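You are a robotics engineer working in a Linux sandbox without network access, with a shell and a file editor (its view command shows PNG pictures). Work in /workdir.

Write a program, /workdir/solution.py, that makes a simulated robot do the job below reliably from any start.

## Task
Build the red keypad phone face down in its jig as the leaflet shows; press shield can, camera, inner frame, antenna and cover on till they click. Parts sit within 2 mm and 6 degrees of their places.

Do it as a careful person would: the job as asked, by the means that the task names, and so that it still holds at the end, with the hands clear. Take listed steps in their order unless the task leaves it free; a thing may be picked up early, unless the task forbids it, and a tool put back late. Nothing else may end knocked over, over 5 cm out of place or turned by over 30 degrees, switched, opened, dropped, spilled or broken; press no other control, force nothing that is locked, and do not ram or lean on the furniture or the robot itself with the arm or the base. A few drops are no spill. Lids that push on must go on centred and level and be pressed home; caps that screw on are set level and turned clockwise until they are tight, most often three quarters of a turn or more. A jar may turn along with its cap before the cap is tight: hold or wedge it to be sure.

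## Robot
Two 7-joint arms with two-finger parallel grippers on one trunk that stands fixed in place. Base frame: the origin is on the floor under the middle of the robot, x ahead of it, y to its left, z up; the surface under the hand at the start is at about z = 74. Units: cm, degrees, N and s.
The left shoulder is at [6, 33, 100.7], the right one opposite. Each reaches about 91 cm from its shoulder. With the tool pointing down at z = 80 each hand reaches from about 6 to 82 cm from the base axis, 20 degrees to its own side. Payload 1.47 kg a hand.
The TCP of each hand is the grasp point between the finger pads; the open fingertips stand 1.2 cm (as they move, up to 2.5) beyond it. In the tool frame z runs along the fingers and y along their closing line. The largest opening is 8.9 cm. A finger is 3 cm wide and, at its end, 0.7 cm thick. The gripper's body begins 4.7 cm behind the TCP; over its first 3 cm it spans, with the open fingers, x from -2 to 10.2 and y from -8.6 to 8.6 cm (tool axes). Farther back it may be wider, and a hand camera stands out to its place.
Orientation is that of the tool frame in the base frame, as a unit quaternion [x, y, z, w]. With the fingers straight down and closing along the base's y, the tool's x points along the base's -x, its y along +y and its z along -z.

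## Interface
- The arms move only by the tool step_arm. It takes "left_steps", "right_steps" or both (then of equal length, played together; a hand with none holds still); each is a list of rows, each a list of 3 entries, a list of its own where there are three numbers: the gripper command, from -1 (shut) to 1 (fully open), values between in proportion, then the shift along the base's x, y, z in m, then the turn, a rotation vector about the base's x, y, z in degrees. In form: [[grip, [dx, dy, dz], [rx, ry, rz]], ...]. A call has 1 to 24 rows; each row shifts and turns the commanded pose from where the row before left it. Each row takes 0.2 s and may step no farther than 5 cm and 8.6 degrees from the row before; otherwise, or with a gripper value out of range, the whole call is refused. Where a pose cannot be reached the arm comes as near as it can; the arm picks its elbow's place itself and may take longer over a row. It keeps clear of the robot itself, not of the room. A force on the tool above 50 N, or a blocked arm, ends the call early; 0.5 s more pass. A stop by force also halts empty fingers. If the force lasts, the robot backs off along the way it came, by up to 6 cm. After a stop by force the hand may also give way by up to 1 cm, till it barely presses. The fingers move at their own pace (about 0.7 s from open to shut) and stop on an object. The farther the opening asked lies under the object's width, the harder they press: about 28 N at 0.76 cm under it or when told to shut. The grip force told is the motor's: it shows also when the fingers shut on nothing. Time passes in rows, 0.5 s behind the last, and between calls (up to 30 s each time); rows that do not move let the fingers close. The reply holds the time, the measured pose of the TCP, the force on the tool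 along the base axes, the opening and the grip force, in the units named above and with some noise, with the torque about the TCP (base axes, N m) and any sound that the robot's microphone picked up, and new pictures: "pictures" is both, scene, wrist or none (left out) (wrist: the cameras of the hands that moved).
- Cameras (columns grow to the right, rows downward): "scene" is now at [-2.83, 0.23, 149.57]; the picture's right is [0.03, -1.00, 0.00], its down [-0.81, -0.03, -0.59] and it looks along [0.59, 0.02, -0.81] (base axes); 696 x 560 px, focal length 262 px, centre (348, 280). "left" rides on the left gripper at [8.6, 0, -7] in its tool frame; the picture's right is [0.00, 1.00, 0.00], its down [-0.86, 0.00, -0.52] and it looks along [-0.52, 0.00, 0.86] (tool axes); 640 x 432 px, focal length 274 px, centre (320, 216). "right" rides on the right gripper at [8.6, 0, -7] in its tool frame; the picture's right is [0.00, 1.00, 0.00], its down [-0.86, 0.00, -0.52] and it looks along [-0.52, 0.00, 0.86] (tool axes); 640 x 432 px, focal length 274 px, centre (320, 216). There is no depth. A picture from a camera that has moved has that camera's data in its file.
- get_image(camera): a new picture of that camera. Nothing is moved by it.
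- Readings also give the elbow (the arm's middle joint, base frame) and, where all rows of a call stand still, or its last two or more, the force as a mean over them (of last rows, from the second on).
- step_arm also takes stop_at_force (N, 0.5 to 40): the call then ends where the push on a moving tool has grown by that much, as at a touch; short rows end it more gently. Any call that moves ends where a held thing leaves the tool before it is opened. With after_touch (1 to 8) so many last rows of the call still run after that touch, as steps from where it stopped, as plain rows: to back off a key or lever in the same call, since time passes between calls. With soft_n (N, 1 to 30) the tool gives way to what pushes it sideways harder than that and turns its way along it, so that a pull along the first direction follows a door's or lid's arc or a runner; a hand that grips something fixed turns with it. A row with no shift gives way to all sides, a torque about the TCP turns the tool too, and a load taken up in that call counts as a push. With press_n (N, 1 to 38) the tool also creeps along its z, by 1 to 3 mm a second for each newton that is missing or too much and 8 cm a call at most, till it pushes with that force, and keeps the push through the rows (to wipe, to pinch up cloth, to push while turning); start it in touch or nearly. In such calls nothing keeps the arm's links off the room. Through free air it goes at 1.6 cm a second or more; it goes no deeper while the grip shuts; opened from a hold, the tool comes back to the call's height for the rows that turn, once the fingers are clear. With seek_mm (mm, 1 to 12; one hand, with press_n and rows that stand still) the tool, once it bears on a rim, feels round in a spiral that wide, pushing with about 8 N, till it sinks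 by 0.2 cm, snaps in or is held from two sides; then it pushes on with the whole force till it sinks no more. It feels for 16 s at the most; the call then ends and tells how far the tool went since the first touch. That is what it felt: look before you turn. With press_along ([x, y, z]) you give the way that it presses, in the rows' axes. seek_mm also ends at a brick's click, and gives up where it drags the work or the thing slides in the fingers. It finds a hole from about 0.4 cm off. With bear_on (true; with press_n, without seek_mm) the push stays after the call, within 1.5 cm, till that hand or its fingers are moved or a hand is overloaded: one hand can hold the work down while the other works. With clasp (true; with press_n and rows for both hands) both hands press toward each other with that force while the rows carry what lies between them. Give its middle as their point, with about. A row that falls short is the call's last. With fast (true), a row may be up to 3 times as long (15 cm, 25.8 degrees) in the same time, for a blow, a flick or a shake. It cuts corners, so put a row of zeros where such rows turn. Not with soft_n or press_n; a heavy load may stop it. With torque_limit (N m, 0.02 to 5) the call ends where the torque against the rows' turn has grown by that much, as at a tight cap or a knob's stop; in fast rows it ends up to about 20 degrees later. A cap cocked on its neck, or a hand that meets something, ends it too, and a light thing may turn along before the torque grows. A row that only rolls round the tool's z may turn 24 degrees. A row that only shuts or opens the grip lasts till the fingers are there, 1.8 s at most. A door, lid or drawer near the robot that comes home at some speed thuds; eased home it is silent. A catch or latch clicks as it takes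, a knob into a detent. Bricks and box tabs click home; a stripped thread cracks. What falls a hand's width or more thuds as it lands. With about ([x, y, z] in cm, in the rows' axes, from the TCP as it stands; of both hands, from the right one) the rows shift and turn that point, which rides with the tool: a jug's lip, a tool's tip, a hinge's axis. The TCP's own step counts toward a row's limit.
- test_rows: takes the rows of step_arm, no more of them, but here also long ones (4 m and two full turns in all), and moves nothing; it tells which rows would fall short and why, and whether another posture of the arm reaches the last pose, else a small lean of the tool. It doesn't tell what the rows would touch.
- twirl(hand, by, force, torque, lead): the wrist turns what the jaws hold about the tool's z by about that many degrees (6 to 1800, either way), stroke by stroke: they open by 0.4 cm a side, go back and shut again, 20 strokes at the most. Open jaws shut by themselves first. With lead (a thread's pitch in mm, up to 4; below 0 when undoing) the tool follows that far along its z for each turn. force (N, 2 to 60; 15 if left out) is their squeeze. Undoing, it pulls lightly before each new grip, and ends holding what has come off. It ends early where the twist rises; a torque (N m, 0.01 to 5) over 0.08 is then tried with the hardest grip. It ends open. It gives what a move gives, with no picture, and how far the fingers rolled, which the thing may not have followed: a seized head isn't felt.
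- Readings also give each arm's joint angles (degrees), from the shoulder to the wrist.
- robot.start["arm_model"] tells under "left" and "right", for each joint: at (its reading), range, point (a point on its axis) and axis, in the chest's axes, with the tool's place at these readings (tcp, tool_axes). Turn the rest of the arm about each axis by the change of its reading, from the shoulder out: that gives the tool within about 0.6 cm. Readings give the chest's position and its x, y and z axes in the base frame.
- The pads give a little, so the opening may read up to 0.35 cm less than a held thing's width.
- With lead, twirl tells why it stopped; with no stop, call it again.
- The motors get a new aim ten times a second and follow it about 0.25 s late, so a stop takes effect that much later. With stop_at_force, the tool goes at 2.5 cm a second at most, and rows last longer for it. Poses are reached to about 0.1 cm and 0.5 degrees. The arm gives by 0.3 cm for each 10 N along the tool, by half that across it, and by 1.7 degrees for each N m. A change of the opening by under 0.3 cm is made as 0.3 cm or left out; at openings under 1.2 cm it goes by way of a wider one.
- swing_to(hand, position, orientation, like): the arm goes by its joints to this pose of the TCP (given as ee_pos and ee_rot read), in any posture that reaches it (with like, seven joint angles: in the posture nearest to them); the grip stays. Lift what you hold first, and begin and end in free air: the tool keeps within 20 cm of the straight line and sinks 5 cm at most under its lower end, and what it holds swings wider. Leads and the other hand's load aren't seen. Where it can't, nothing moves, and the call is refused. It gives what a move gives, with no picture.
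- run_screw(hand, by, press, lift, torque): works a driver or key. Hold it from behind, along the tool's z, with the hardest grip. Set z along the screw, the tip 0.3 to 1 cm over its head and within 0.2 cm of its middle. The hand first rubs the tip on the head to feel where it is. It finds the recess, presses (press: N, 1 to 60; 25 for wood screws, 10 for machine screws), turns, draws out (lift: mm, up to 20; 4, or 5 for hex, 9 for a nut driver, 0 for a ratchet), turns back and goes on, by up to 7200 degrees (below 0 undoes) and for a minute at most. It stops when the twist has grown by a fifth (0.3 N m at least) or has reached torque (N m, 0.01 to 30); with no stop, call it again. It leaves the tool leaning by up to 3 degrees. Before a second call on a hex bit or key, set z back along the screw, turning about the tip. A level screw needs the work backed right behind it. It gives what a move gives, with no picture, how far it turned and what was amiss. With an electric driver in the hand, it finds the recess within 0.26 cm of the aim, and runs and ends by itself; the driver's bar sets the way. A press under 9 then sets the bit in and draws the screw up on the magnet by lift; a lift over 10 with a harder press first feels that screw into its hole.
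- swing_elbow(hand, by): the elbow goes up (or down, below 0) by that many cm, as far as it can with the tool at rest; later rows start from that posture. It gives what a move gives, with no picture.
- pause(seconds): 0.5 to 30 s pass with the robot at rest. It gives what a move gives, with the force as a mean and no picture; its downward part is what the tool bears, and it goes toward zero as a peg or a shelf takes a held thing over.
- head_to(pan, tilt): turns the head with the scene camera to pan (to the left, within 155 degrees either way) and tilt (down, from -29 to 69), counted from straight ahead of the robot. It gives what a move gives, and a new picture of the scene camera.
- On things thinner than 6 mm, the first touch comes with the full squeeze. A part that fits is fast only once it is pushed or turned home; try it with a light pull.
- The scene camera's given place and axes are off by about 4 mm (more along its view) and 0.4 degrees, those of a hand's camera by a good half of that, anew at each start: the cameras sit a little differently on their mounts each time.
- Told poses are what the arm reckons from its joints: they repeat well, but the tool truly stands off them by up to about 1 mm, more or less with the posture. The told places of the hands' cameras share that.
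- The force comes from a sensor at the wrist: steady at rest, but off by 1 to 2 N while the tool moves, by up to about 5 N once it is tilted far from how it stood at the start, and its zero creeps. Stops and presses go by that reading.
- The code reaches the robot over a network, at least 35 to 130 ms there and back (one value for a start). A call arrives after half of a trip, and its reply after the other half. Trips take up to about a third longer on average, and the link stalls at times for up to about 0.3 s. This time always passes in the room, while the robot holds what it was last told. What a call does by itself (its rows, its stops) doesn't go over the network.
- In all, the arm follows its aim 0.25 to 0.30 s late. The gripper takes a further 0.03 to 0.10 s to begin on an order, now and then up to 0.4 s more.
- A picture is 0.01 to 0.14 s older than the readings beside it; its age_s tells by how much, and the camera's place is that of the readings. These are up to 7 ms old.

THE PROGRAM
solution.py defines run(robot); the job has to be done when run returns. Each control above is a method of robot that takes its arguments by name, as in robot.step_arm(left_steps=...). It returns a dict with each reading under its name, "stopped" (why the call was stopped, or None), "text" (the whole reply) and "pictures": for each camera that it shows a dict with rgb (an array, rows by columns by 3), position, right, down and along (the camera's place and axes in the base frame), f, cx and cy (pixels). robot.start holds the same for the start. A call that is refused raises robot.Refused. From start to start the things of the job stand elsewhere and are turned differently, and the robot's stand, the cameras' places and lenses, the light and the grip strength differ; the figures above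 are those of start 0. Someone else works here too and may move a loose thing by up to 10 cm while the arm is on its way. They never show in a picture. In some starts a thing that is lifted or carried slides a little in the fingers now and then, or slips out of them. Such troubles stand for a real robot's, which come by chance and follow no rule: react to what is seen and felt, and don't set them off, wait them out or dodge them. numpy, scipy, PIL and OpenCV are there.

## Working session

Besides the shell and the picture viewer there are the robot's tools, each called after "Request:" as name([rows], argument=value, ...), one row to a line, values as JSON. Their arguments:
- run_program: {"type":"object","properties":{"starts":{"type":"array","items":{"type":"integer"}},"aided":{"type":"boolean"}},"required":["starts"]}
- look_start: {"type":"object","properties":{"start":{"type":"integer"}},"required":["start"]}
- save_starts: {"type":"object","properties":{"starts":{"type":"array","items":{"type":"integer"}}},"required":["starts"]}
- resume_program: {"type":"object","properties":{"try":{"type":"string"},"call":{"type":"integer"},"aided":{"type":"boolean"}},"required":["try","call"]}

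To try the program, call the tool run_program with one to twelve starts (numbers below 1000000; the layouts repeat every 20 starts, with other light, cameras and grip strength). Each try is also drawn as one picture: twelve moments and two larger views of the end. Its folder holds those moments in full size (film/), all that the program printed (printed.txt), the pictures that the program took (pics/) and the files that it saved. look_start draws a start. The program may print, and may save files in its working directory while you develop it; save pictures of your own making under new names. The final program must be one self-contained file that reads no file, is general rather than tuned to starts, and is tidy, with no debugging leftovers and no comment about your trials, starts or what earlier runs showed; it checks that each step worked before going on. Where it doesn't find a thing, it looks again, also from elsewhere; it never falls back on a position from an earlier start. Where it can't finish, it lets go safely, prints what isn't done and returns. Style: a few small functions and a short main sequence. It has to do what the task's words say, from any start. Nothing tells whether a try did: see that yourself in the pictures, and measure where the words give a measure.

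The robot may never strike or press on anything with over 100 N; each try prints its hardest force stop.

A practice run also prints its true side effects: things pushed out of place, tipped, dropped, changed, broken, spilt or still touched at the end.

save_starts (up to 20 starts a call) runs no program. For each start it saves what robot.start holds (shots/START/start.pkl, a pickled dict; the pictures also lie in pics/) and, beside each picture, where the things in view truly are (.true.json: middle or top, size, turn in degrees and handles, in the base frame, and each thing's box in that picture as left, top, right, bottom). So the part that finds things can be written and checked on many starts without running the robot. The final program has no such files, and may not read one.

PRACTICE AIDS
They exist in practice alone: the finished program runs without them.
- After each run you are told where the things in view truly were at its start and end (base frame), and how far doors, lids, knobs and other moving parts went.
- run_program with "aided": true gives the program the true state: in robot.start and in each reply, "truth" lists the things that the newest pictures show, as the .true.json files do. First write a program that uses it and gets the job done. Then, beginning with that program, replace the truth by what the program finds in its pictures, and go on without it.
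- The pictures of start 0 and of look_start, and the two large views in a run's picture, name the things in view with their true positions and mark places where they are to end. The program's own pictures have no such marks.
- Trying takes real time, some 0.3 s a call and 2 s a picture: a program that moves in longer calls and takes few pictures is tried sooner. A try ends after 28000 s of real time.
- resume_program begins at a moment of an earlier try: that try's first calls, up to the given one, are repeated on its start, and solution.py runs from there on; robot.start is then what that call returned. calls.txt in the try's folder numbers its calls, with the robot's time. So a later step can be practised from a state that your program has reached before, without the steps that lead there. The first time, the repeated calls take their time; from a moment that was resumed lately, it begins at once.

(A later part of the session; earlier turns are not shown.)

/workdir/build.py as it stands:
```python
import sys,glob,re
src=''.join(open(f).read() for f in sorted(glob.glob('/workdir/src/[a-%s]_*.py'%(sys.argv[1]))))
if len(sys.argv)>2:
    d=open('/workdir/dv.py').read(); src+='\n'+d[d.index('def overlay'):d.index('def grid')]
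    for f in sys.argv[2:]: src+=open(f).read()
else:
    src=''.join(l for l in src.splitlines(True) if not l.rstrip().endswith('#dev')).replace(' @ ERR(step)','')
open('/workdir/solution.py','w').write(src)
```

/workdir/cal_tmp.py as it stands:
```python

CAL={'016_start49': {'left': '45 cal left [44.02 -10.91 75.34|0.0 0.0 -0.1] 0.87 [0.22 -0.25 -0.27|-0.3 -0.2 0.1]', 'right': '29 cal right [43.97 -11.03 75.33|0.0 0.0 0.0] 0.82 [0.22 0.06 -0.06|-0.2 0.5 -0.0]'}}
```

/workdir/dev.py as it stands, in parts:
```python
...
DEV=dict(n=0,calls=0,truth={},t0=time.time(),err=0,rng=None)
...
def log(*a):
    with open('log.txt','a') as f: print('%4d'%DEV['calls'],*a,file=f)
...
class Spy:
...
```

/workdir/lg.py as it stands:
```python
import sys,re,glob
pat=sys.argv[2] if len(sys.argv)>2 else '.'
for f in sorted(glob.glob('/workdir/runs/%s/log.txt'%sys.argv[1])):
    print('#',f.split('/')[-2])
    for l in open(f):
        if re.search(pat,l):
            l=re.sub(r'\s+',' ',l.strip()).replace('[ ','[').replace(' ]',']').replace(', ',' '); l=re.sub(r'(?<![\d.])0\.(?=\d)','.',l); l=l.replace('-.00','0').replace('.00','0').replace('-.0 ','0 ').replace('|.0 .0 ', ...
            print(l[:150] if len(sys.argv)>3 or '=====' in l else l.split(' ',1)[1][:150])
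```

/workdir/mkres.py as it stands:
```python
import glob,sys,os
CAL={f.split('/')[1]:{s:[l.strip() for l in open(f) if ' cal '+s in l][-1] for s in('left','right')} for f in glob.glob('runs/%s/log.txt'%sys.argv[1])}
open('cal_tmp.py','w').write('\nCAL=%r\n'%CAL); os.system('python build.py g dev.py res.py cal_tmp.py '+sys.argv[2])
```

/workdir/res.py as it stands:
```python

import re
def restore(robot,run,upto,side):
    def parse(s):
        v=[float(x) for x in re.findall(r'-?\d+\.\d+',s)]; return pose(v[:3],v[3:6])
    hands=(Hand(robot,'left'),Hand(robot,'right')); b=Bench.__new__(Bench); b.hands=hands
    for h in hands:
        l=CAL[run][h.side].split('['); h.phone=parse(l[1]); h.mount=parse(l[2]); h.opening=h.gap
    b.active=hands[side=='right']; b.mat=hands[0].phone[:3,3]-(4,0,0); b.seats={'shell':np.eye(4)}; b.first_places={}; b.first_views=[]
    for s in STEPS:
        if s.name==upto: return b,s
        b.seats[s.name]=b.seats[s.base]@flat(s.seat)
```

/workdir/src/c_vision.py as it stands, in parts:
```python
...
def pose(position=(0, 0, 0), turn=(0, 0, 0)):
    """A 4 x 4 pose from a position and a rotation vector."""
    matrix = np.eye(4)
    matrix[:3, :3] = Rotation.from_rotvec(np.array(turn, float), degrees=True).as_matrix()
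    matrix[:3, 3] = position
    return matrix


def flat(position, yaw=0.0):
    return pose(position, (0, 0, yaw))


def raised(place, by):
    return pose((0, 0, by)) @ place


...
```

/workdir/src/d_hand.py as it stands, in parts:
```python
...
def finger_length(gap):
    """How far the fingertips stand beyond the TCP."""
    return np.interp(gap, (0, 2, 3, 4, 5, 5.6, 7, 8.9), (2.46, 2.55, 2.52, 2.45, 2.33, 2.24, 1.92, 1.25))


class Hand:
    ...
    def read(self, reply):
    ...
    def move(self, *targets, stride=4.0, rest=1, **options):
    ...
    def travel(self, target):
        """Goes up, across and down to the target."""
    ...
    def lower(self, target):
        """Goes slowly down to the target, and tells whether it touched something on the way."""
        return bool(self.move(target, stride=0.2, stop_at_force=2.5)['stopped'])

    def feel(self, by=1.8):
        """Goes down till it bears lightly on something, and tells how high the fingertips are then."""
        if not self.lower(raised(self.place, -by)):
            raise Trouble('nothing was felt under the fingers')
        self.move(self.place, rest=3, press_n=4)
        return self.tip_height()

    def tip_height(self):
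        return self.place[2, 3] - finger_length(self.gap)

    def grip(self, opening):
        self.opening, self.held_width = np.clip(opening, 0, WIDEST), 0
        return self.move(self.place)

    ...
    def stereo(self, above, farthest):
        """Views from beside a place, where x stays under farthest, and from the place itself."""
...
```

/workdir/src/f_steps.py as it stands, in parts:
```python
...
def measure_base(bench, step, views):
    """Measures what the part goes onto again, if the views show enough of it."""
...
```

```bash
cd /workdir; python lg.py '018*' . 1 | cut -c1-170
```

```text
# 018_start49
4 T gold earpiece [49.3 -10.9 75.6] -90.0 0 [75.4 75.8]
4 T small screen [46.1 -11.0 75.6] -90.0 0 [75.4 75.7]
4 T white keymat [41.1 -11.0 75.5] -90.0 0 [75.2 75.7]
4 T green main board [44.1 -10.9 76.0] -90.0 0 [75.8 76.2]
4 T blue vibration motor [48.0 -12.6 76.2] -90.0 0 [75.9 76.6]
4 T yellow sim card [44.9 -10.9 76.0] -90.0 0 [75.9 76.0]
4 T round loudspeaker [42.0 -21.5 75.5] -90.0 0 [75.3 75.7]
4 T white battery pack [31.0 -1.0 75.5] -90.0 0 [75.3 75.8]
4 T shield can [40.3 -10.9 76.1] -90.0 0 [75.9 76.2]
4 T square camera [48.2 -10.9 76.4] .0 0 [75.9 76.8]
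4 T grey inner frame [47.9 22.6 75.0] -148.0 0 [74.6 75.4]
4 T orange antenna [49.0 -37.0 75.5] -90.0 0 [75.3 75.8]
4 T red battery cover [32.2 16.9 75.4] 111.0 0 [74.6 76.1]
4 T red face shell [44.0 -11.0 75.9] -90.0 0 [75.2 76.6]
4 T blue job board [40.0 -11.0 75.9] -90.0 0 [74.0 77.8]
4 T keypad phone leaflet [70.6 -10.8 87.3] -93.0 0 [74.0 100.5]
7 PROBE -3.8 0 .3 .01
11 PROBE .8 0 .07 .06
16 PROBE -1.5 0 .09 -.04
21 PROBE 4.1 0 .87 .03
25 PROBE 3.9 -2.1 .61 .03
29 PROBE 2 1.9 0 .15
33 PROBE -1 -2.1 0 .01
44 found left [47.89 22.67 75.05|0 .2 -58.1] .97 T[47.9 22.6 75.0] y-58 t0 [74.6 75.4]
56 gap 5.08 5.1
61 held [0 -.05 -.03|.3 .0 -.1] .92
61 base [.16 .09 0|-.3] .80
65 down .15 [-.06 -.02]
73 LOOK [-.13 .01 .16|.3 .1 .1] .85 T[44.1 -10.9 76.4] y0 t0 [76.1 76.8]
76 FEEL .10
77 press 20 76.42
78 heard ['heard: snap']
78 press 28 76.31 ['heard: snap']
83 T small screen [46.2 -11.0 75.6] -91.0 0 [75.4 75.7]
83 T white keymat [41.2 -11.0 75.5] -90.0 0 [75.2 75.7]
83 T green main board [44.1 -11.0 76.0] -90.0 0 [75.8 76.2]
83 T blue vibration motor [48.0 -12.7 76.2] -90.0 0 [75.9 76.6]
83 T yellow sim card [44.9 -11.0 76.0] -90.0 0 [75.9 76.0]
83 T round loudspeaker [42.0 -21.5 75.5] -90.0 0 [75.3 75.7]
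83 T white battery pack [31.0 -1.0 75.5] -90.0 0 [75.3 75.8]
83 T shield can [40.3 -11.0 76.1] -90.0 0 [75.9 76.2]
83 T square camera [48.2 -11.0 76.4] .0 0 [75.9 76.8]
83 T grey inner frame [44.1 -11.0 76.3] -90.0 0 [75.9 76.7]
83 T red battery cover [32.2 16.9 75.4] 111.0 0 [74.6 76.1]
83 T red face shell [44.1 -11.0 75.9] -90.0 0 [75.2 76.6]
83 T blue job board [40.0 -11.0 75.9] -90.0 0 [74.0 77.8]
83 T keypad phone leaflet [70.6 -10.8 87.3] -93.0 0 [74.0 100.5]
86 PROBE 0 0 0 0
90 PROBE 0 1.7 0 .03
94 PROBE 0 -1.7 0 -.01
98 PROBE -4.4 .4 .2 .04
102 PROBE 4.0 1.5 0 .27
107 PROBE 0 0 0 0 at 28 N -.04
```

```bash
cd /workdir && cat > exp9.py <<'E'

def probe(bench,base,x,y,z,yaw=0,force=None):
    hand=bench.active; hand.opening=0
    S=hand.phone@bench.seats[base]; top=S@flat((x,y,z+finger_length(0)),yaw)
    hand.move(raised(hand.place,1),raised(top,2),raised(top,.6),rest=2)
    h=hand.feel()-S[2,3]-z; s=''
    if force:
        r=hand.move(hand.place,rest=5,press_n=force); s='at %d N %.2f'%(force,hand.tip_height()-S[2,3]-z)
    log('PROBE',x,y,z,'%.2f'%h,s); hand.move(raised(hand.place,1.5),stride=.7)
def alltruth():
    for k,t in DEV['truth'].items(): log('   T',k,t['centre'],t['yaw'],t['tilt'],t['foot_top_z'])
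def run(robot):
    robot=Spy(robot); bench,step=restore(robot,'016_start49','battery','right'); hand=bench.active
    views=bench.stereo(raised(hand.phone,7)); alltruth()
    measure_base(bench,step,views)
    pr=((0,0,0),(0,1.7,0),(0,-1.7,0),(-4.4,.4,0.45),(5.36,-.36,.46,90))
    for a in pr: probe(bench,'inner frame',*a)
    for a in ((0,0,0,0,28),(0,1.7,0,0,28),(0,-1.7,0,0,28),(-4.4,.4,0.45,0,28),(0,0,0,0,35)):
        probe(bench,'inner frame',*a)
    views=bench.stereo(raised(hand.phone,7)); alltruth()
    measure_base(bench,step,views)
    for a in pr: probe(bench,'inner frame',*a)
E
python mkres.py '016_start49' exp9.py
```

```text
(no output)
```

Request:
resume_program(try="016_start49", call=567, aided=true)

```text
start 49: the program crashed; ended at 850 s after 4 calls; force stops 0; side effects: none; picture: runs/019_start49/film.png
truly, at the start (base frame, cm): gold earpiece middle [42.0, -29.5, 75.5], turned -90.0 degrees; small screen middle [31.0, 7.5, 75.5], turned -90.0 degrees; white keymat middle [33.0, -21.5, 75.5], turned -90.0 degrees; green main board middle [44.5, 7.5, 75.5], turned -90.0 degrees; blue vibration motor middle [49.0, -29.5, 75.6], turned -90.0 degrees; yellow sim card middle [34.5, -30.0, 75.3], turned -90.0 degrees; round loudspeaker middle [42.0, -21.5, 75.5], turned -90.0 degrees; white battery pack middle [31.0, -1.0, 75.5], turned -90.0 degrees; shield can middle [49.0, -21.5, 75.2], turned -90.0 degrees; square camera middle [52.7, -33.5, 75.0], turned -12.0 degrees; grey inner frame middle [47.9, 22.6, 75.0], turned -148.0 degrees; orange antenna middle [49.0, -37.0, 75.5], turned -90.0 degrees; red battery cover middle [32.2, 16.9, 75.4], turned 111.0 degrees; red face shell middle [44.0, -11.0, 75.9],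 turned -90.0 degrees; blue job board middle [40.0, -11.0, 75.9], turned -90.0 degrees; keypad phone leaflet middle [70.6, -10.8, 87.3], turned -93.0 degrees
truly, at the end (base frame, cm): green main board middle [44.0, -11.0, 76.0], turned -90.0 degrees; blue vibration motor middle [47.9, -12.6, 76.2], turned -90.0 degrees; yellow sim card middle [44.8, -10.9, 76.0], turned -90.0 degrees; round loudspeaker middle [39.7, -10.5, 76.6], turned -90.0 degrees; white battery pack middle [31.0, -1.0, 75.5], turned -90.0 degrees; square camera middle [48.1, -10.9, 76.4], turned 0.0 degrees; grey inner frame middle [44.0, -10.9, 76.3], turned -90.0 degrees; orange antenna middle [49.4, -11.3, 76.7], turned -90.0 degrees; red battery cover middle [32.2, 16.9, 75.4], turned 111.0 degrees; red face shell middle [44.0, -10.9, 75.9], turned -90.0 degrees; blue job board middle [40.0, -11.0, 75.9], turned -90.0 degrees; keypad phone leaflet middle [70.6, -10.8, 87.3], turned -93.0 degrees; white usb lead middle [48.7, 50.3, 74.2]; white wide usb plug middle [46.6, 59.8, 74.4], turned 0.0 degrees; white small usb plug middle [50.8, 59.7, 74.4], turned 0.0 degrees
Traceback (most recent call last):
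  File "solution.py", line 1078, in run
    views=bench.stereo(raised(hand.phone,7)); alltruth()
                                              ~~~~~~~~^^
  File "solution.py", line 1075, in alltruth
    for k,t in DEV['truth'].items(): log('   T',k,t['centre'],t['yaw'],t['tilt'],t['foot_top_z'])
                                                              ~^^^^^^^
KeyError: 'yaw'
```

```bash
cd /workdir; python lg.py '019*' . 1 | cut -c1-170
```

```text
# 019_start49
4 T green main board [44.0 -11.0 76.0] -90.0 0 [75.8 76.2]
4 T blue vibration motor [47.9 -12.6 76.2] -90.0 0 [75.9 76.6]
4 T yellow sim card [44.8 -10.9 76.0] -90.0 0 [75.9 76.0]
4 T round loudspeaker [39.7 -10.5 76.6] -90.0 0 [76.4 76.9]
4 T white battery pack [31.0 -1.0 75.5] -90.0 0 [75.3 75.8]
4 T shield can [40.2 -11.0 76.1] -90.0 0 [75.9 76.2]
4 T square camera [48.1 -10.9 76.4] .0 0 [75.9 76.8]
4 T grey inner frame [44.0 -10.9 76.3] -90.0 0 [75.9 76.7]
4 T orange antenna [49.4 -11.3 76.7] -90.0 0 [76.4 76.9]
4 T red battery cover [32.2 16.9 75.4] 111.0 0 [74.6 76.1]
4 T red face shell [44.0 -10.9 75.9] -90.0 0 [75.2 76.6]
4 T blue job board [40.0 -11.0 75.9] -90.0 0 [74.0 77.8]
4 T keypad phone leaflet [70.6 -10.8 87.3] -93.0 0 [74.0 100.5]
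```

```bash
cd /workdir && sed -i "s/log('   T',k,t\['centre'\],t\['yaw'\],t\['tilt'\],t\['foot_top_z'\])/log('   T',k,t['centre'],t.get('yaw'),t.get('tilt'),t.get('foot_top_z'))/" exp9.py && python mkres.py '016_start49' exp9.py
```

```text
(no output)
```

Request:
resume_program(try="016_start49", call=567, aided=true)

```text
start 49: the program ran to its end; ended at 978 s after 76 calls; force stops 0; side effects: none; picture: runs/020_start49/film.png
truly, at the start (base frame, cm): gold earpiece middle [42.0, -29.5, 75.5], turned -90.0 degrees; small screen middle [31.0, 7.5, 75.5], turned -90.0 degrees; white keymat middle [33.0, -21.5, 75.5], turned -90.0 degrees; green main board middle [44.5, 7.5, 75.5], turned -90.0 degrees; blue vibration motor middle [49.0, -29.5, 75.6], turned -90.0 degrees; yellow sim card middle [34.5, -30.0, 75.3], turned -90.0 degrees; round loudspeaker middle [42.0, -21.5, 75.5], turned -90.0 degrees; white battery pack middle [31.0, -1.0, 75.5], turned -90.0 degrees; shield can middle [49.0, -21.5, 75.2], turned -90.0 degrees; square camera middle [52.7, -33.5, 75.0], turned -12.0 degrees; grey inner frame middle [47.9, 22.6, 75.0], turned -148.0 degrees; orange antenna middle [49.0, -37.0, 75.5], turned -90.0 degrees; red battery cover middle [32.2, 16.9, 75.4], turned 111.0 degrees; red face shell middle [44.0, -11.0, 75.9], turned -90.0 degrees; blue job board middle [40.0, -11.0, 75.9], turned -90.0 degrees; keypad phone leaflet middle [70.6, -10.8, 87.3], turned -93.0 degrees
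truly, at the end (base frame, cm): green main board middle [44.1, -10.9, 76.0], turned -90.0 degrees; blue vibration motor middle [48.0, -12.6, 76.2], turned -90.0 degrees; yellow sim card middle [44.9, -10.9, 76.0], turned -90.0 degrees; round loudspeaker middle [39.7, -10.6, 76.6], turned -90.0 degrees; white battery pack middle [31.1, -1.0, 75.5], turned -90.0 degrees; square camera middle [48.2, -10.9, 76.4], turned 0.0 degrees; grey inner frame middle [44.1, -10.9, 76.3], turned -90.0 degrees; orange antenna middle [49.5, -11.3, 76.7], turned -90.0 degrees; red battery cover middle [32.2, 16.9, 75.4], turned 111.0 degrees; red face shell middle [44.1, -10.9, 75.9], turned -90.0 degrees; blue job board middle [40.1, -11.0, 75.9], turned -90.0 degrees; keypad phone leaflet middle [70.6, -10.8, 87.3], turned -93.0 degrees; white usb lead middle [48.7, 50.3, 74.2]; white wide usb plug middle [46.6, 59.8, 74.4], turned 0.0 degrees; white small usb plug middle [50.8, 59.7, 74.4], turned 0.0 degrees
```

```bash
cd /workdir; python lg.py '020*' . 1 | cut -c1-170 | grep -v -e 'T white' -e 'T red b' -e 'T blue j' -e 'T keyp'
```

```text
# 020_start49
4 T green main board [44.0 -11.0 76.0] -90.0 0 [75.8 76.2]
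4 T blue vibration motor [47.9 -12.6 76.2] -90.0 0 [75.9 76.6]
4 T yellow sim card [44.8 -10.9 76.0] -90.0 0 [75.9 76.0]
4 T round loudspeaker [39.7 -10.5 76.6] -90.0 0 [76.4 76.9]
4 T square camera [48.1 -10.9 76.4] .0 0 [75.9 76.8]
4 T grey inner frame [44.0 -10.9 76.3] -90.0 0 [75.9 76.7]
4 T orange antenna [49.4 -11.3 76.7] -90.0 0 [76.4 76.9]
4 T red face shell [44.0 -10.9 75.9] -90.0 0 [75.2 76.6]
4 base [.08 .11 0|-.2] .75
7 PROBE 0 0 0 .05
11 PROBE 0 1.7 0 .05
15 PROBE 0 -1.7 0 .05
19 PROBE -4.4 .4 .45 .02
24 PROBE 5.36 -.36 .46 .03
30 PROBE 0 0 0 .05 at 28 N -.01
35 PROBE 0 1.7 0 .03 at 28 N -.03
40 PROBE 0 -1.7 0 .04 at 28 N -.03
45 PROBE -4.4 .4 .45 .02 at 28 N 0
50 PROBE 0 0 0 .07 at 35 N -.01
55 T blue vibration motor [48.0 -12.6 76.2] -90.0 0 [75.9 76.6]
55 T yellow sim card [44.9 -10.9 76.0] -90.0 0 [75.9 76.0]
55 T round loudspeaker [39.7 -10.6 76.6] -90.0 0 [76.4 76.9]
55 T square camera [48.2 -10.9 76.4] .0 0 [75.9 76.8]
55 T grey inner frame [44.1 -10.9 76.3] -90.0 0 [75.9 76.7]
55 T orange antenna [49.5 -11.3 76.7] -90.0 0 [76.4 76.9]
55 T red face shell [44.1 -10.9 75.9] -90.0 0 [75.2 76.6]
55 base [.05 0 0|.1] .70
58 PROBE 0 0 0 .05
62 PROBE 0 1.7 0 .03
66 PROBE 0 -1.7 0 .06
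70 PROBE -4.4 .4 .45 .04
75 PROBE 5.36 -.36 .46 .04
```

```bash
cd /workdir && python - <<'E'
s=open('exp9.py').read(); s=s[:s.index('def run')]
s+='''
def tug(bench,P,width,depth,force,tag):
    hand=bench.active; hand.opening=width+.6; g=raised(P,finger_length(width)-depth)
    hand.travel(raised(g,1.5)); t=hand.lower(g); hand.grip(width-.8); z=hand.place[2,3]
    f0=hand.move(hand.place,rest=3)[hand.side+'_force']
    for k in range(5):
        r=hand.move(raised(hand.place,.15),stride=.05,rest=3)
        log('TUG',tag,'touched',t,'gap',hand.gap,'rise %.2f'%(hand.place[2,3]-z),np.array(r[hand.side+'_force'])-f0)
        if abs(r[hand.side+'_force'][2]-f0[2])>force: break
    hand.move(g,stride=.1,stop_at_force=10); hand.grip(width+.6); hand.move(raised(hand.place,2))
def run(robot):
    robot=Spy(robot); bench,step=restore(robot,'016_start49','battery','right'); hand=bench.active
    views=bench.stereo(raised(hand.phone,7)); measure_base(bench,step,views)
    F=hand.phone@bench.seats['inner frame']
    tug(bench,F,5.1,.42,6,'frame')
    probe(bench,'inner frame',0,0,0,0,28)
    tug(bench,F@flat((5.36,-.36,.46)),2.58,.35,6,'antenna')
    tug(bench,F@flat((3.2,0,.38)),.9,.3,6,'camera')
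    tug(bench,F,5.1,.42,25,'frame')
    probe(bench,'inner frame',0,0,0,0,28)
    bench.stereo(raised(hand.phone,7)); alltruth()
'''
open('exp10.py','w').write(s)
E
python mkres.py '016_start49' exp10.py
```

```text
(no output)
```

Request:
resume_program(try="016_start49", call=567, aided=true)

```text
start 49: the program ran to its end; ended at 959 s after 66 calls; force stops 0; side effects: none; picture: runs/021_start49/film.png
truly, at the start (base frame, cm): gold earpiece middle [42.0, -29.5, 75.5], turned -90.0 degrees; small screen middle [31.0, 7.5, 75.5], turned -90.0 degrees; white keymat middle [33.0, -21.5, 75.5], turned -90.0 degrees; green main board middle [44.5, 7.5, 75.5], turned -90.0 degrees; blue vibration motor middle [49.0, -29.5, 75.6], turned -90.0 degrees; yellow sim card middle [34.5, -30.0, 75.3], turned -90.0 degrees; round loudspeaker middle [42.0, -21.5, 75.5], turned -90.0 degrees; white battery pack middle [31.0, -1.0, 75.5], turned -90.0 degrees; shield can middle [49.0, -21.5, 75.2], turned -90.0 degrees; square camera middle [52.7, -33.5, 75.0], turned -12.0 degrees; grey inner frame middle [47.9, 22.6, 75.0], turned -148.0 degrees; orange antenna middle [49.0, -37.0, 75.5], turned -90.0 degrees; red battery cover middle [32.2, 16.9, 75.4], turned 111.0 degrees; red face shell middle [44.0, -11.0, 75.9], turned -90.0 degrees; blue job board middle [40.0, -11.0, 75.9], turned -90.0 degrees; keypad phone leaflet middle [70.6, -10.8, 87.3], turned -93.0 degrees
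truly, at the end (base frame, cm): green main board middle [44.3, -11.0, 76.2], turned -90.0 degrees; blue vibration motor middle [48.1, -12.7, 76.5], turned -90.0 degrees; yellow sim card middle [45.1, -11.0, 76.2], turned -90.0 degrees; round loudspeaker middle [39.9, -10.6, 76.7], turned -90.0 degrees; white battery pack middle [31.0, -1.0, 75.5], turned -90.0 degrees; square camera middle [48.4, -11.0, 76.6], turned 0.0 degrees; grey inner frame middle [44.3, -10.9, 76.5], turned -90.0 degrees; orange antenna middle [49.7, -11.3, 77.0], turned -90.0 degrees; red battery cover middle [32.2, 16.9, 75.4], turned 111.0 degrees; red face shell middle [44.3, -10.9, 76.1], turned -90.0 degrees; blue job board middle [40.1, -11.0, 75.9], turned -90.0 degrees; keypad phone leaflet middle [70.6, -10.8, 87.3], turned -93.0 degrees; white usb lead middle [48.7, 50.3, 74.2]; white wide usb plug middle [46.6, 59.8, 74.4], turned 0.0 degrees; white small usb plug middle [50.8, 59.7, 74.4], turned 0.0 degrees
```

```bash
cd /workdir; python lg.py '021*' . 1 | cut -c1-170 | grep -v -e 'T white' -e 'T red b' -e 'T blue j' -e 'T keyp'
```

```text
# 021_start49
4 base [.08 .12 0|-.1] .72
9 TUG frame touched False gap 5.08 rise .14 [.4 .1 0.]
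10 TUG frame touched False gap 5.08 rise .32 [.3 .2 -.5]
11 TUG frame touched False gap 5.08 rise .45 [-.1 -.3 -.2]
12 TUG frame touched False gap 5.08 rise .64 [.1 -.4 -1.]
13 TUG frame touched False gap 5.08 rise .79 [0. -.6 -1.]
20 PROBE 0 0 0 .03 at 28 N -.01
26 TUG antenna touched True gap 2.6 rise .05 [.3 -.1 -1.8]
27 TUG antenna touched True gap 2.6 rise .24 [.2 1.3 -2.3]
28 TUG antenna touched True gap 2.6 rise .43 [.4 2.4 -1.7]
29 TUG antenna touched True gap 2.6 rise .61 [.4 2.2 -1.6]
30 TUG antenna touched True gap 2.6 rise .77 [.5 2.5 -1.7]
38 STOPPED stopped in row 5 (right hand): the held thing left the tool; the commanded pose is now the measured one
38 TUG camera touched True gap .0 rise .11 [.1 -.3 -1.5]
39 TUG camera touched True gap .0 rise .22 [.3 -.4 -1.4]
40 TUG camera touched True gap .0 rise .43 [.1 0. -1.3]
41 TUG camera touched True gap .0 rise .62 [.5 .2 -1.6]
42 TUG camera touched True gap .0 rise .71 [.3 .3 -1.6]
50 TUG frame touched True gap 4.32 rise .03 [2.5 .3 -4.1]
51 TUG frame touched True gap 4.32 rise .05 [2.8 .2 -5.2]
52 TUG frame touched True gap 4.32 rise .16 [2.4 -1.3 -8.]
53 TUG frame touched True gap 4.32 rise .26 [2.4 -1.3 -8.]
54 TUG frame touched True gap 4.32 rise .46 [2.8 -1.6 -8.2]
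61 PROBE 0 0 0 .22 at 28 N .12
66 T green main board [44.3 -11.0 76.2] -90.0 2 [75.8 76.5]
66 T blue vibration motor [48.1 -12.7 76.5] -90.0 2 [76.2 76.9]
66 T yellow sim card [45.1 -11.0 76.2] -90.0 2 [76.1 76.2]
66 T round loudspeaker [39.9 -10.6 76.7] -90.0 2 [76.4 76.9]
66 T square camera [48.4 -11.0 76.6] .0 2 [76.2 77.1]
66 T grey inner frame [44.3 -10.9 76.5] -90.0 2 [75.9 77.0]
66 T orange antenna [49.7 -11.3 77.0] -90.0 2 [76.7 77.2]
66 T red face shell [44.3 -10.9 76.1] -90.0 2 [75.2 76.9]
```

```bash
cd /workdir && python - <<'E'
s=open('exp9.py').read(); s=s[:s.index('def run')]
s+='''
def run(robot):
    robot=Spy(robot); bench,step=restore(robot,'016_start49','battery','right'); hand=bench.active
    views=bench.stereo(raised(hand.phone,7)); measure_base(bench,step,views)
    F=hand.phone@bench.seats['inner frame']
    hand.opening=5.7; g=raised(F,finger_length(5.1)-.3)
    hand.travel(raised(g,1.5)); t=hand.lower(g); hand.grip(4.3)
    for k in range(2):
        r=hand.move(raised(hand.place,.4),stride=.05,rest=3,pictures='both'); log(hand.gap,r['text'][-300:]); alltruth()
'''
open('exp10.py','w').write(s)
E
python mkres.py '016_start49' exp10.py
```

```text
(no output)
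```

Request:
resume_program(try="016_start49", call=567, aided=true)

```text
start 49: the program ran to its end; ended at 862 s after 9 calls; force stops 0; side effects: kp frame is still touched; picture: runs/022_start49/film.png
truly, at the start (base frame, cm): gold earpiece middle [42.0, -29.5, 75.5], turned -90.0 degrees; small screen middle [31.0, 7.5, 75.5], turned -90.0 degrees; white keymat middle [33.0, -21.5, 75.5], turned -90.0 degrees; green main board middle [44.5, 7.5, 75.5], turned -90.0 degrees; blue vibration motor middle [49.0, -29.5, 75.6], turned -90.0 degrees; yellow sim card middle [34.5, -30.0, 75.3], turned -90.0 degrees; round loudspeaker middle [42.0, -21.5, 75.5], turned -90.0 degrees; white battery pack middle [31.0, -1.0, 75.5], turned -90.0 degrees; shield can middle [49.0, -21.5, 75.2], turned -90.0 degrees; square camera middle [52.7, -33.5, 75.0], turned -12.0 degrees; grey inner frame middle [47.9, 22.6, 75.0], turned -148.0 degrees; orange antenna middle [49.0, -37.0, 75.5], turned -90.0 degrees; red battery cover middle [32.2, 16.9, 75.4], turned 111.0 degrees; red face shell middle [44.0, -11.0, 75.9], turned -90.0 degrees; blue job board middle [40.0, -11.0, 75.9], turned -90.0 degrees; keypad phone leaflet middle [70.6, -10.8, 87.3], turned -93.0 degrees
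truly, at the end (base frame, cm): green main board middle [44.0, -11.0, 76.7], turned -90.0 degrees; blue vibration motor middle [47.9, -12.6, 76.9], turned -90.0 degrees; yellow sim card middle [44.8, -10.9, 76.6], turned -90.0 degrees; round loudspeaker middle [39.6, -10.6, 77.3], turned -91.0 degrees; white battery pack middle [31.0, -1.0, 75.5], turned -90.0 degrees; square camera middle [48.1, -11.0, 77.0], turned 0.0 degrees; grey inner frame middle [44.0, -11.0, 77.0], turned -90.0 degrees; orange antenna middle [49.4, -11.4, 77.3], turned -90.0 degrees; red battery cover middle [32.2, 16.9, 75.4], turned 111.0 degrees; red face shell middle [44.0, -11.0, 76.5], turned -90.0 degrees; blue job board middle [40.0, -11.0, 75.9], turned -90.0 degrees; keypad phone leaflet middle [70.6, -10.8, 87.3], turned -93.0 degrees; white usb lead middle [48.7, 50.3, 74.2]; white wide usb plug middle [46.6, 59.8, 74.4], turned 0.0 degrees; white small usb plug middle [50.8, 59.7, 74.4], turned 0.0 degrees
```

```bash
cd /workdir; grep -v -e 'T white [uwsb]' -e 'T red b' -e 'T blue j' -e 'T keyp' runs/022*/log.txt | cut -c1-150
```

```text
   4   base [0.07 0.11 0.00|0.0 0.0 -0.2] 0.76
   8 5.13 27.2
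right_joint angles: [-24.9, 21.9, 53.8, 133.7, -29.7, 36.6, -128.4]
right_elbow: [20.3, -35.01, 126.7]
right joints allow a turn about the tool's z of: [330.0, -70.0]
chest position: [0.01, -0.0, 100.71]
chest axes: [[1.0, 0.0, 0.0], [0.0, 1.0, 0.0], [0.0, 0.0, 1.0]]
head pan, tilt: [0.0, 50.0]
   8    T green main board [44.0, -11.0, 76.3] -90.0 0 [76.1, 76.5]
   8    T blue vibration motor [47.9, -12.6, 76.6] -90.0 0 [76.3, 76.9]
   8    T yellow sim card [44.8, -10.9, 76.3] -90.0 0 [76.3, 76.4]
   8    T round loudspeaker [39.6, -10.6, 77.0] -91.0 0 [76.8, 77.2]
   8    T square camera [48.1, -10.9, 76.7] 0.0 0 [76.3, 77.1]
   8    T grey inner frame [44.0, -11.0, 76.7] -90.0 0 [76.3, 77.0]
   8    T orange antenna [49.4, -11.4, 77.0] -90.0 0 [76.8, 77.2]
   8    T red face shell [44.0, -11.0, 76.2] -90.0 0 [75.5, 76.9]
   9 5.13 .9
right_joint angles: [-25.5, 21.4, 54.5, 133.7, -29.0, 37.0, -129.0]
right_elbow: [19.99, -35.01, 126.91]
right joints allow a turn about the tool's z of: [330.0, -70.0]
chest position: [0.01, -0.0, 100.71]
chest axes: [[1.0, 0.0, 0.0], [0.0, 1.0, 0.0], [0.0, 0.0, 1.0]]
head pan, tilt: [0.0, 50.0]
   9    T green main board [44.0, -11.0, 76.7] -90.0 0 [76.5, 76.8]
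   9    T blue vibration motor [47.9, -12.6, 76.9] -90.0 0 [76.6, 77.2]
   9    T yellow sim card [44.8, -10.9, 76.6] -90.0 0 [76.6, 76.7]
   9    T round loudspeaker [39.6, -10.6, 77.3] -91.0 0 [77.1, 77.5]
   9    T square camera [48.1, -11.0, 77.0] 0.0 0 [76.6, 77.5]
   9    T grey inner frame [44.0, -11.0, 77.0] -90.0 0 [76.6, 77.4]
   9    T orange antenna [49.4, -11.4, 77.3] -90.0 0 [77.1, 77.6]
   9    T red face shell [44.0, -11.0, 76.5] -90.0 0 [75.9, 77.2]
```

```bash
cd /workdir && python - <<'E'
s=open('exp9.py').read(); s=s[:s.index('def run')]
s+='''
def run(robot):
    robot=Spy(robot); bench,step=restore(robot,'016_start49','battery','right'); hand=bench.active
    views=bench.stereo(raised(hand.phone,7)); measure_base(bench,step,views)
    F=hand.phone@bench.seats['inner frame']
    hand.opening=1.6; g=F@flat((3.0,0,.38+finger_length(.9)-.3))
    hand.travel(raised(g,1.5)); t=hand.lower(g); hand.grip(0.1); log('touch',t,hand.gap)
    for k in range(1):
        r=hand.move(raised(hand.place,.4),stride=.05,rest=3,pictures='both'); log(hand.gap); alltruth()
    hand.move(g,stride=.1,stop_at_force=5); hand.grip(1.6); hand.move(raised(hand.place,2))
    probe(bench,'inner frame',3.9,0,.38,90,25)
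    probe(bench,'inner frame',5.5,-.36,.46,90,25)
'''
open('exp10.py','w').write(s)
E
python mkres.py '016_start49' exp10.py
```

```text
(no output)
```

Request:
resume_program(try="016_start49", call=567, aided=true)

```text
start 49: the program ran to its end; ended at 883 s after 22 calls; force stops 0; side effects: none; picture: runs/023_start49/film.png
truly, at the start (base frame, cm): gold earpiece middle [42.0, -29.5, 75.5], turned -90.0 degrees; small screen middle [31.0, 7.5, 75.5], turned -90.0 degrees; white keymat middle [33.0, -21.5, 75.5], turned -90.0 degrees; green main board middle [44.5, 7.5, 75.5], turned -90.0 degrees; blue vibration motor middle [49.0, -29.5, 75.6], turned -90.0 degrees; yellow sim card middle [34.5, -30.0, 75.3], turned -90.0 degrees; round loudspeaker middle [42.0, -21.5, 75.5], turned -90.0 degrees; white battery pack middle [31.0, -1.0, 75.5], turned -90.0 degrees; shield can middle [49.0, -21.5, 75.2], turned -90.0 degrees; square camera middle [52.7, -33.5, 75.0], turned -12.0 degrees; grey inner frame middle [47.9, 22.6, 75.0], turned -148.0 degrees; orange antenna middle [49.0, -37.0, 75.5], turned -90.0 degrees; red battery cover middle [32.2, 16.9, 75.4], turned 111.0 degrees; red face shell middle [44.0, -11.0, 75.9], turned -90.0 degrees; blue job board middle [40.0, -11.0, 75.9], turned -90.0 degrees; keypad phone leaflet middle [70.6, -10.8, 87.3], turned -93.0 degrees
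truly, at the end (base frame, cm): green main board middle [44.1, -10.9, 76.0], turned -90.0 degrees; blue vibration motor middle [48.0, -12.6, 76.2], turned -90.0 degrees; yellow sim card middle [44.9, -10.9, 76.0], turned -90.0 degrees; round loudspeaker middle [39.7, -10.5, 76.6], turned -90.0 degrees; white battery pack middle [31.0, -1.0, 75.5], turned -90.0 degrees; square camera middle [48.2, -10.9, 76.4], turned 0.0 degrees; grey inner frame middle [44.1, -10.9, 76.3], turned -90.0 degrees; orange antenna middle [49.5, -11.3, 76.7], turned -90.0 degrees; red battery cover middle [32.2, 16.9, 75.4], turned 111.0 degrees; red face shell middle [44.1, -10.9, 75.9], turned -90.0 degrees; blue job board middle [40.1, -11.0, 75.9], turned -90.0 degrees; keypad phone leaflet middle [70.6, -10.8, 87.3], turned -93.0 degrees; white usb lead middle [48.7, 50.3, 74.2]; white wide usb plug middle [46.6, 59.8, 74.4], turned 0.0 degrees; white small usb plug middle [50.8, 59.7, 74.4], turned 0.0 degrees
```

```bash
cd /workdir; grep -v -e 'T white [uwsb]' -e 'T red b' -e 'T blue j' -e 'T keyp' runs/023*/log.txt | cut -c1-150
```

```text
   4   base [0.07 0.11 0.00|0.0 0.0 -0.2] 0.74
   7 touch True 0.0
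   8    STOPPED stopped in row 1 (right hand): the held thing left the tool; the commanded pose is now the measured one
   8 0.0
   8    T green main board [44.0, -11.0, 76.0] -90.0 0 [75.8, 76.2]
   8    T blue vibration motor [47.9, -12.6, 76.2] -90.0 0 [75.9, 76.6]
   8    T yellow sim card [44.9, -10.9, 76.0] -90.0 0 [75.9, 76.0]
   8    T round loudspeaker [39.7, -10.5, 76.6] -90.0 0 [76.4, 76.9]
   8    T grey inner frame [44.0, -10.9, 76.3] -90.0 0 [75.9, 76.7]
   8    T red face shell [44.0, -10.9, 75.9] -90.0 0 [75.2, 76.6]
  16 PROBE 3.9 0 0.38 0.02 at 25 N 0.01
  21 PROBE 5.5 -0.36 0.46 0.03 at 25 N -0.04
```

```bash
cd /workdir && python - <<'E'
s=open('exp9.py').read(); s=s[:s.index('def run')]
s+='''
def wiggle(bench,x,y,z,yaw,force,r):
    hand=bench.active; hand.opening=0
    S=hand.phone@bench.seats['inner frame']; top=S@flat((x,y,z+finger_length(0)),yaw)
    hand.move(raised(hand.place,1),raised(top,2),raised(top,.6),rest=2); hand.feel(); p=hand.place
    for w in ((r,0),(-r,0),(0,0),(0,r),(0,-r),(0,0)):
        t=pose((*w,hand.place[2,3]-p[2,3]))@p
        re=hand.move(t,stride=.06,rest=2,press_n=force); log('WIG',x,w,re[hand.side+'_force'],(hand.place-p)[:3,3])
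    hand.move(raised(hand.place,1.5),stride=.7)
def run(robot):
    robot=Spy(robot); bench,step=restore(robot,'016_start49','battery','right'); hand=bench.active
    views=bench.stereo(raised(hand.phone,7)); measure_base(bench,step,views)
    wiggle(bench,3.9,0,.38,90,12,.25)
    wiggle(bench,0,0,0,0,20,.25)
    wiggle(bench,3.9,-2.2,.12,0,10,.25)
'''
open('exp10.py','w').write(s)
E
python mkres.py '016_start49' exp10.py
```

```text
(no output)
```

Request:
resume_program(try="016_start49", call=567, aided=true)

```text
start 49: the program ran to its end; ended at 916 s after 36 calls; force stops 0; side effects: none; picture: runs/024_start49/film.png
truly, at the start (base frame, cm): gold earpiece middle [42.0, -29.5, 75.5], turned -90.0 degrees; small screen middle [31.0, 7.5, 75.5], turned -90.0 degrees; white keymat middle [33.0, -21.5, 75.5], turned -90.0 degrees; green main board middle [44.5, 7.5, 75.5], turned -90.0 degrees; blue vibration motor middle [49.0, -29.5, 75.6], turned -90.0 degrees; yellow sim card middle [34.5, -30.0, 75.3], turned -90.0 degrees; round loudspeaker middle [42.0, -21.5, 75.5], turned -90.0 degrees; white battery pack middle [31.0, -1.0, 75.5], turned -90.0 degrees; shield can middle [49.0, -21.5, 75.2], turned -90.0 degrees; square camera middle [52.7, -33.5, 75.0], turned -12.0 degrees; grey inner frame middle [47.9, 22.6, 75.0], turned -148.0 degrees; orange antenna middle [49.0, -37.0, 75.5], turned -90.0 degrees; red battery cover middle [32.2, 16.9, 75.4], turned 111.0 degrees; red face shell middle [44.0, -11.0, 75.9], turned -90.0 degrees; blue job board middle [40.0, -11.0, 75.9], turned -90.0 degrees; keypad phone leaflet middle [70.6, -10.8, 87.3], turned -93.0 degrees
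truly, at the end (base frame, cm): blue vibration motor middle [47.9, -12.6, 76.2], turned -90.0 degrees; yellow sim card middle [44.9, -10.9, 76.0], turned -90.0 degrees; round loudspeaker middle [39.7, -10.5, 76.6], turned -90.0 degrees; white battery pack middle [31.1, -1.0, 75.5], turned -90.0 degrees; square camera middle [48.1, -10.9, 76.4], turned 0.0 degrees; grey inner frame middle [44.1, -10.9, 76.3], turned -90.0 degrees; orange antenna middle [49.5, -11.3, 76.7], turned -90.0 degrees; red battery cover middle [32.2, 16.9, 75.4], turned 111.0 degrees; red face shell middle [44.1, -10.9, 75.9], turned -90.0 degrees; blue job board middle [40.1, -11.0, 75.9], turned -90.0 degrees; keypad phone leaflet middle [70.6, -10.8, 87.3], turned -93.0 degrees; white usb lead middle [48.7, 50.3, 74.2]; white wide usb plug middle [46.6, 59.8, 74.4], turned 0.0 degrees; white small usb plug middle [50.8, 59.7, 74.4], turned 0.0 degrees
```

```bash
cd /workdir; python lg.py '024*' . 1 | cut -c1-150
```

```text
# 024_start49
4 base [.08 .11 0|-.1] .74
9 WIG 3.9 (.25 0) [-6.4 -2.9 10.7] [.11 .03 -.03]
10 WIG 3.9 (-.25 0) [-1.6 -1.2 11.3] [.08 .01 -.03]
11 WIG 3.9 (0 0) [-2.2 -1.7 12.8] [.11 .03 -.04]
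12 WIG 3.9 (0 .25) [.4 -4.3 12.2] [.11 .05 -.04]
13 WIG 3.9 (0 -.25) [.7 -.5 13.0] [.04 .02 -.05]
14 WIG 3.9 (0 0) [.9 -.4 13.1] [.01 .03 -.05]
20 WIG 0 (.25 0) [-9.1 -6.5 20.6] [.04 .03 -.06]
21 WIG 0 (-.25 0) [-4.3 -4.1 17.6] [.02 .02 -.05]
22 WIG 0 (0 0) [-4.9 -5.0 20.1] [.03 0. -.05]
23 WIG 0 (0 .25) [-5.6 -8.1 21.3] [.04 .03 -.06]
24 WIG 0 (0 -.25) [-3.3 -4.3 19.2] [.03 .02 -.05]
25 WIG 0 (0 0) [-3.0 -2.5 18.4] [.02 .02 -.05]
30 WIG 3.9 (.25 0) [-6.5 -3.4 9.9] [.07 -.01 -.15]
31 WIG 3.9 (-.25 0) [-3.2 -2.9 9.1] [.03 0. -.14]
32 WIG 3.9 (0 0) [-1.1 -2.3 8.2] [.02 0. -.13]
33 WIG 3.9 (0 .25) [-1.5 -5.1 9.6] [.04 .03 -.14]
34 WIG 3.9 (0 -.25) [-1.5 -1.3 10.0] [.04 0. -.14]
35 WIG 3.9 (0 0) [-1.3 -1.5 9.8] [.04 0. -.14]
```

```bash
cd /workdir && python - <<'E'
s=open('exp9.py').read(); s=s[:s.index('def run')]
s+='''
def boxes():
    log(' | '.join('%s %s %s'%(k.split()[-1],t['centre'],[v for kk,v in t.items() if 'box' in kk]) for k,t in DEV['truth'].items() if k.split()[-1] in('board','can','camera','frame','shell','motor','card')))
def run(robot):
    robot=Spy(robot); bench,step=restore(robot,'016_start49','inner frame','left'); hand=bench.active; hand.opening=0
    p=hand.place
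    for force in (20,28):
        r=hand.move(hand.place,rest=6,press_n=force); log(force,r['left_force'],r['left_wrist_torque'],(hand.place-p)[:3,3])
    hand.move(raised(hand.place,1.5),stride=.7)
    for k in range(6):
        robot.pause(seconds=3)
    bench.stereo(raised(hand.phone,7)); boxes()
    for a in ((-4.4,.4,0.2),(5.3,-.4,.2,90),(-4.4,.4,0.2),(5.3,-.4,.2,90,20),(-4.4,.4,0.2),(0,0,0,0,28)): probe(bench,'main board',a[0],a[1],a[2]+.49,*a[3:])
'''
open('exp10.py','w').write(s)
E
python mkres.py '016_start49' exp10.py
```

```text
(no output)
```

Request:
resume_program(try="016_start49", call=491, aided=true)

```text
start 49: the program ran to its end; ended at 816 s after 39 calls; force stops 0; side effects: kp frame is still touched; picture: runs/025_start49/film.png
truly, at the start (base frame, cm): gold earpiece middle [42.0, -29.5, 75.5], turned -90.0 degrees; small screen middle [31.0, 7.5, 75.5], turned -90.0 degrees; white keymat middle [33.0, -21.5, 75.5], turned -90.0 degrees; green main board middle [44.5, 7.5, 75.5], turned -90.0 degrees; blue vibration motor middle [49.0, -29.5, 75.6], turned -90.0 degrees; yellow sim card middle [34.5, -30.0, 75.3], turned -90.0 degrees; round loudspeaker middle [42.0, -21.5, 75.5], turned -90.0 degrees; white battery pack middle [31.0, -1.0, 75.5], turned -90.0 degrees; shield can middle [49.0, -21.5, 75.2], turned -90.0 degrees; square camera middle [52.7, -33.5, 75.0], turned -12.0 degrees; grey inner frame middle [47.9, 22.6, 75.0], turned -148.0 degrees; orange antenna middle [49.0, -37.0, 75.5], turned -90.0 degrees; red battery cover middle [32.2, 16.9, 75.4], turned 111.0 degrees; red face shell middle [44.0, -11.0, 75.9], turned -90.0 degrees; blue job board middle [40.0, -11.0, 75.9], turned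 -90.0 degrees; keypad phone leaflet middle [70.6, -10.8, 87.3], turned -93.0 degrees
truly, at the end (base frame, cm): blue vibration motor middle [48.0, -12.6, 76.3], turned -90.0 degrees; yellow sim card middle [44.9, -11.0, 76.0], turned -90.0 degrees; round loudspeaker middle [42.0, -21.5, 75.5], turned -90.0 degrees; white battery pack middle [31.0, -1.0, 75.5], turned -90.0 degrees; square camera middle [48.2, -11.0, 76.4], turned 0.0 degrees; grey inner frame middle [44.1, -11.0, 76.3], turned -90.0 degrees; orange antenna middle [49.1, -37.0, 75.5], turned -90.0 degrees; red battery cover middle [32.2, 16.9, 75.4], turned 111.0 degrees; red face shell middle [44.1, -11.0, 75.9], turned -90.0 degrees; blue job board middle [40.0, -11.0, 75.9], turned -90.0 degrees; keypad phone leaflet middle [70.6, -10.8, 87.3], turned -93.0 degrees
```

```bash
cd /workdir; python lg.py '025*' . 1 | cut -c1-550
```

```text
# 025_start49
1 20 [-5.9 6.9 19.5] [.25 .18 .09] [.03 -.06 -.04]
2 heard ['heard: snap']
2 28 [-8.5 11.1 27.1] [.3 .23 .04] [.02 -.08 -.15]
3 heard ['heard: pop']
10 heard ['heard: snap']
13 board [44.1 -11.0 76.0] [] | motor [48.0 -12.6 76.2] [] | card [44.9 -10.9 76.0] [] | can [40.3 -11.0 76.1] [] | camera [48.2 -11.0 76.4] [] | fram
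16 PROBE -4.4 .4 .69 .04
20 PROBE 5.3 -.4 .69 -.05
24 PROBE -4.4 .4 .69 .04
29 PROBE 5.3 -.4 .69 -.04 at 20 N -.07
33 PROBE -4.4 .4 .69 .04
38 PROBE 0 0 .49 .02 at 28 N -.02
```

```bash
cd /workdir && sed -i 's/r=hand.move(hand.place,rest=6,press_n=force); log(force/r=hand.move(hand.place,rest=8,press_n=force,soft_n=1); log(force/; s/for force in (20,28):/for force in (10,20,28):/; s/for k in range(6):/for k in range(1):/' exp10.py && python mkres.py '016_start49' exp10.py
```

```text
(no output)
```

Request:
resume_program(try="016_start49", call=491, aided=true)

```text
start 49: the program ran to its end; ended at 806 s after 38 calls; force stops 0; side effects: kp frame is still touched; picture: runs/026_start49/film.png
truly, at the start (base frame, cm): gold earpiece middle [42.0, -29.5, 75.5], turned -90.0 degrees; small screen middle [31.0, 7.5, 75.5], turned -90.0 degrees; white keymat middle [33.0, -21.5, 75.5], turned -90.0 degrees; green main board middle [44.5, 7.5, 75.5], turned -90.0 degrees; blue vibration motor middle [49.0, -29.5, 75.6], turned -90.0 degrees; yellow sim card middle [34.5, -30.0, 75.3], turned -90.0 degrees; round loudspeaker middle [42.0, -21.5, 75.5], turned -90.0 degrees; white battery pack middle [31.0, -1.0, 75.5], turned -90.0 degrees; shield can middle [49.0, -21.5, 75.2], turned -90.0 degrees; square camera middle [52.7, -33.5, 75.0], turned -12.0 degrees; grey inner frame middle [47.9, 22.6, 75.0], turned -148.0 degrees; orange antenna middle [49.0, -37.0, 75.5], turned -90.0 degrees; red battery cover middle [32.2, 16.9, 75.4], turned 111.0 degrees; red face shell middle [44.0, -11.0, 75.9], turned -90.0 degrees; blue job board middle [40.0, -11.0, 75.9], turned -90.0 degrees; keypad phone leaflet middle [70.6, -10.8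, 87.3], turned -93.0 degrees
truly, at the end (base frame, cm): green main board middle [44.0, -11.0, 76.0], turned -90.0 degrees; blue vibration motor middle [48.0, -12.6, 76.3], turned -90.0 degrees; yellow sim card middle [44.9, -10.9, 76.0], turned -90.0 degrees; round loudspeaker middle [42.0, -21.5, 75.5], turned -90.0 degrees; white battery pack middle [31.0, -1.0, 75.5], turned -90.0 degrees; square camera middle [48.1, -10.9, 76.4], turned 0.0 degrees; grey inner frame middle [44.1, -11.0, 76.3], turned -90.0 degrees; orange antenna middle [49.0, -37.0, 75.5], turned -90.0 degrees; red battery cover middle [32.2, 16.9, 75.4], turned 111.0 degrees; red face shell middle [44.1, -11.0, 75.9], turned -90.0 degrees; blue job board middle [40.0, -11.0, 75.9], turned -90.0 degrees; keypad phone leaflet middle [70.6, -10.8, 87.3], turned -93.0 degrees
```

```bash
cd /workdir; python lg.py '026*' . 1 | cut -c1-250
```

```text
# 026_start49
1 10 [.6 -.2 8.6] [.05 .04 .01] [-.02 -.01 -.01]
2 heard ['heard: snap']
2 20 [-.6 .2 19.9] [.06 .15 .05] [-.02 -.01 -.14]
3 28 [-.1 .5 28.1] [.07 .14 .04] [-.02 -.01 -.15]
6 SHORT [-.25 .29 -.55|.5 .5 .3]
12 board [44.0 -10.9 76.0] [] | motor [48.0 -12.6 76.2] [] | card [44.9 -10.9 76.0] [] | camera [48.1 -10.9 76.4] [] | frame [44.1 -11.0 76.3] [] | sh
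15 PROBE -4.4 .4 .69 .03
19 PROBE 5.3 -.4 .69 -.04
23 PROBE -4.4 .4 .69 .04
28 PROBE 5.3 -.4 .69 -.04 at 20 N -.07
32 PROBE -4.4 .4 .69 .04
37 PROBE 0 0 .49 .02 at 28 N -.02
```

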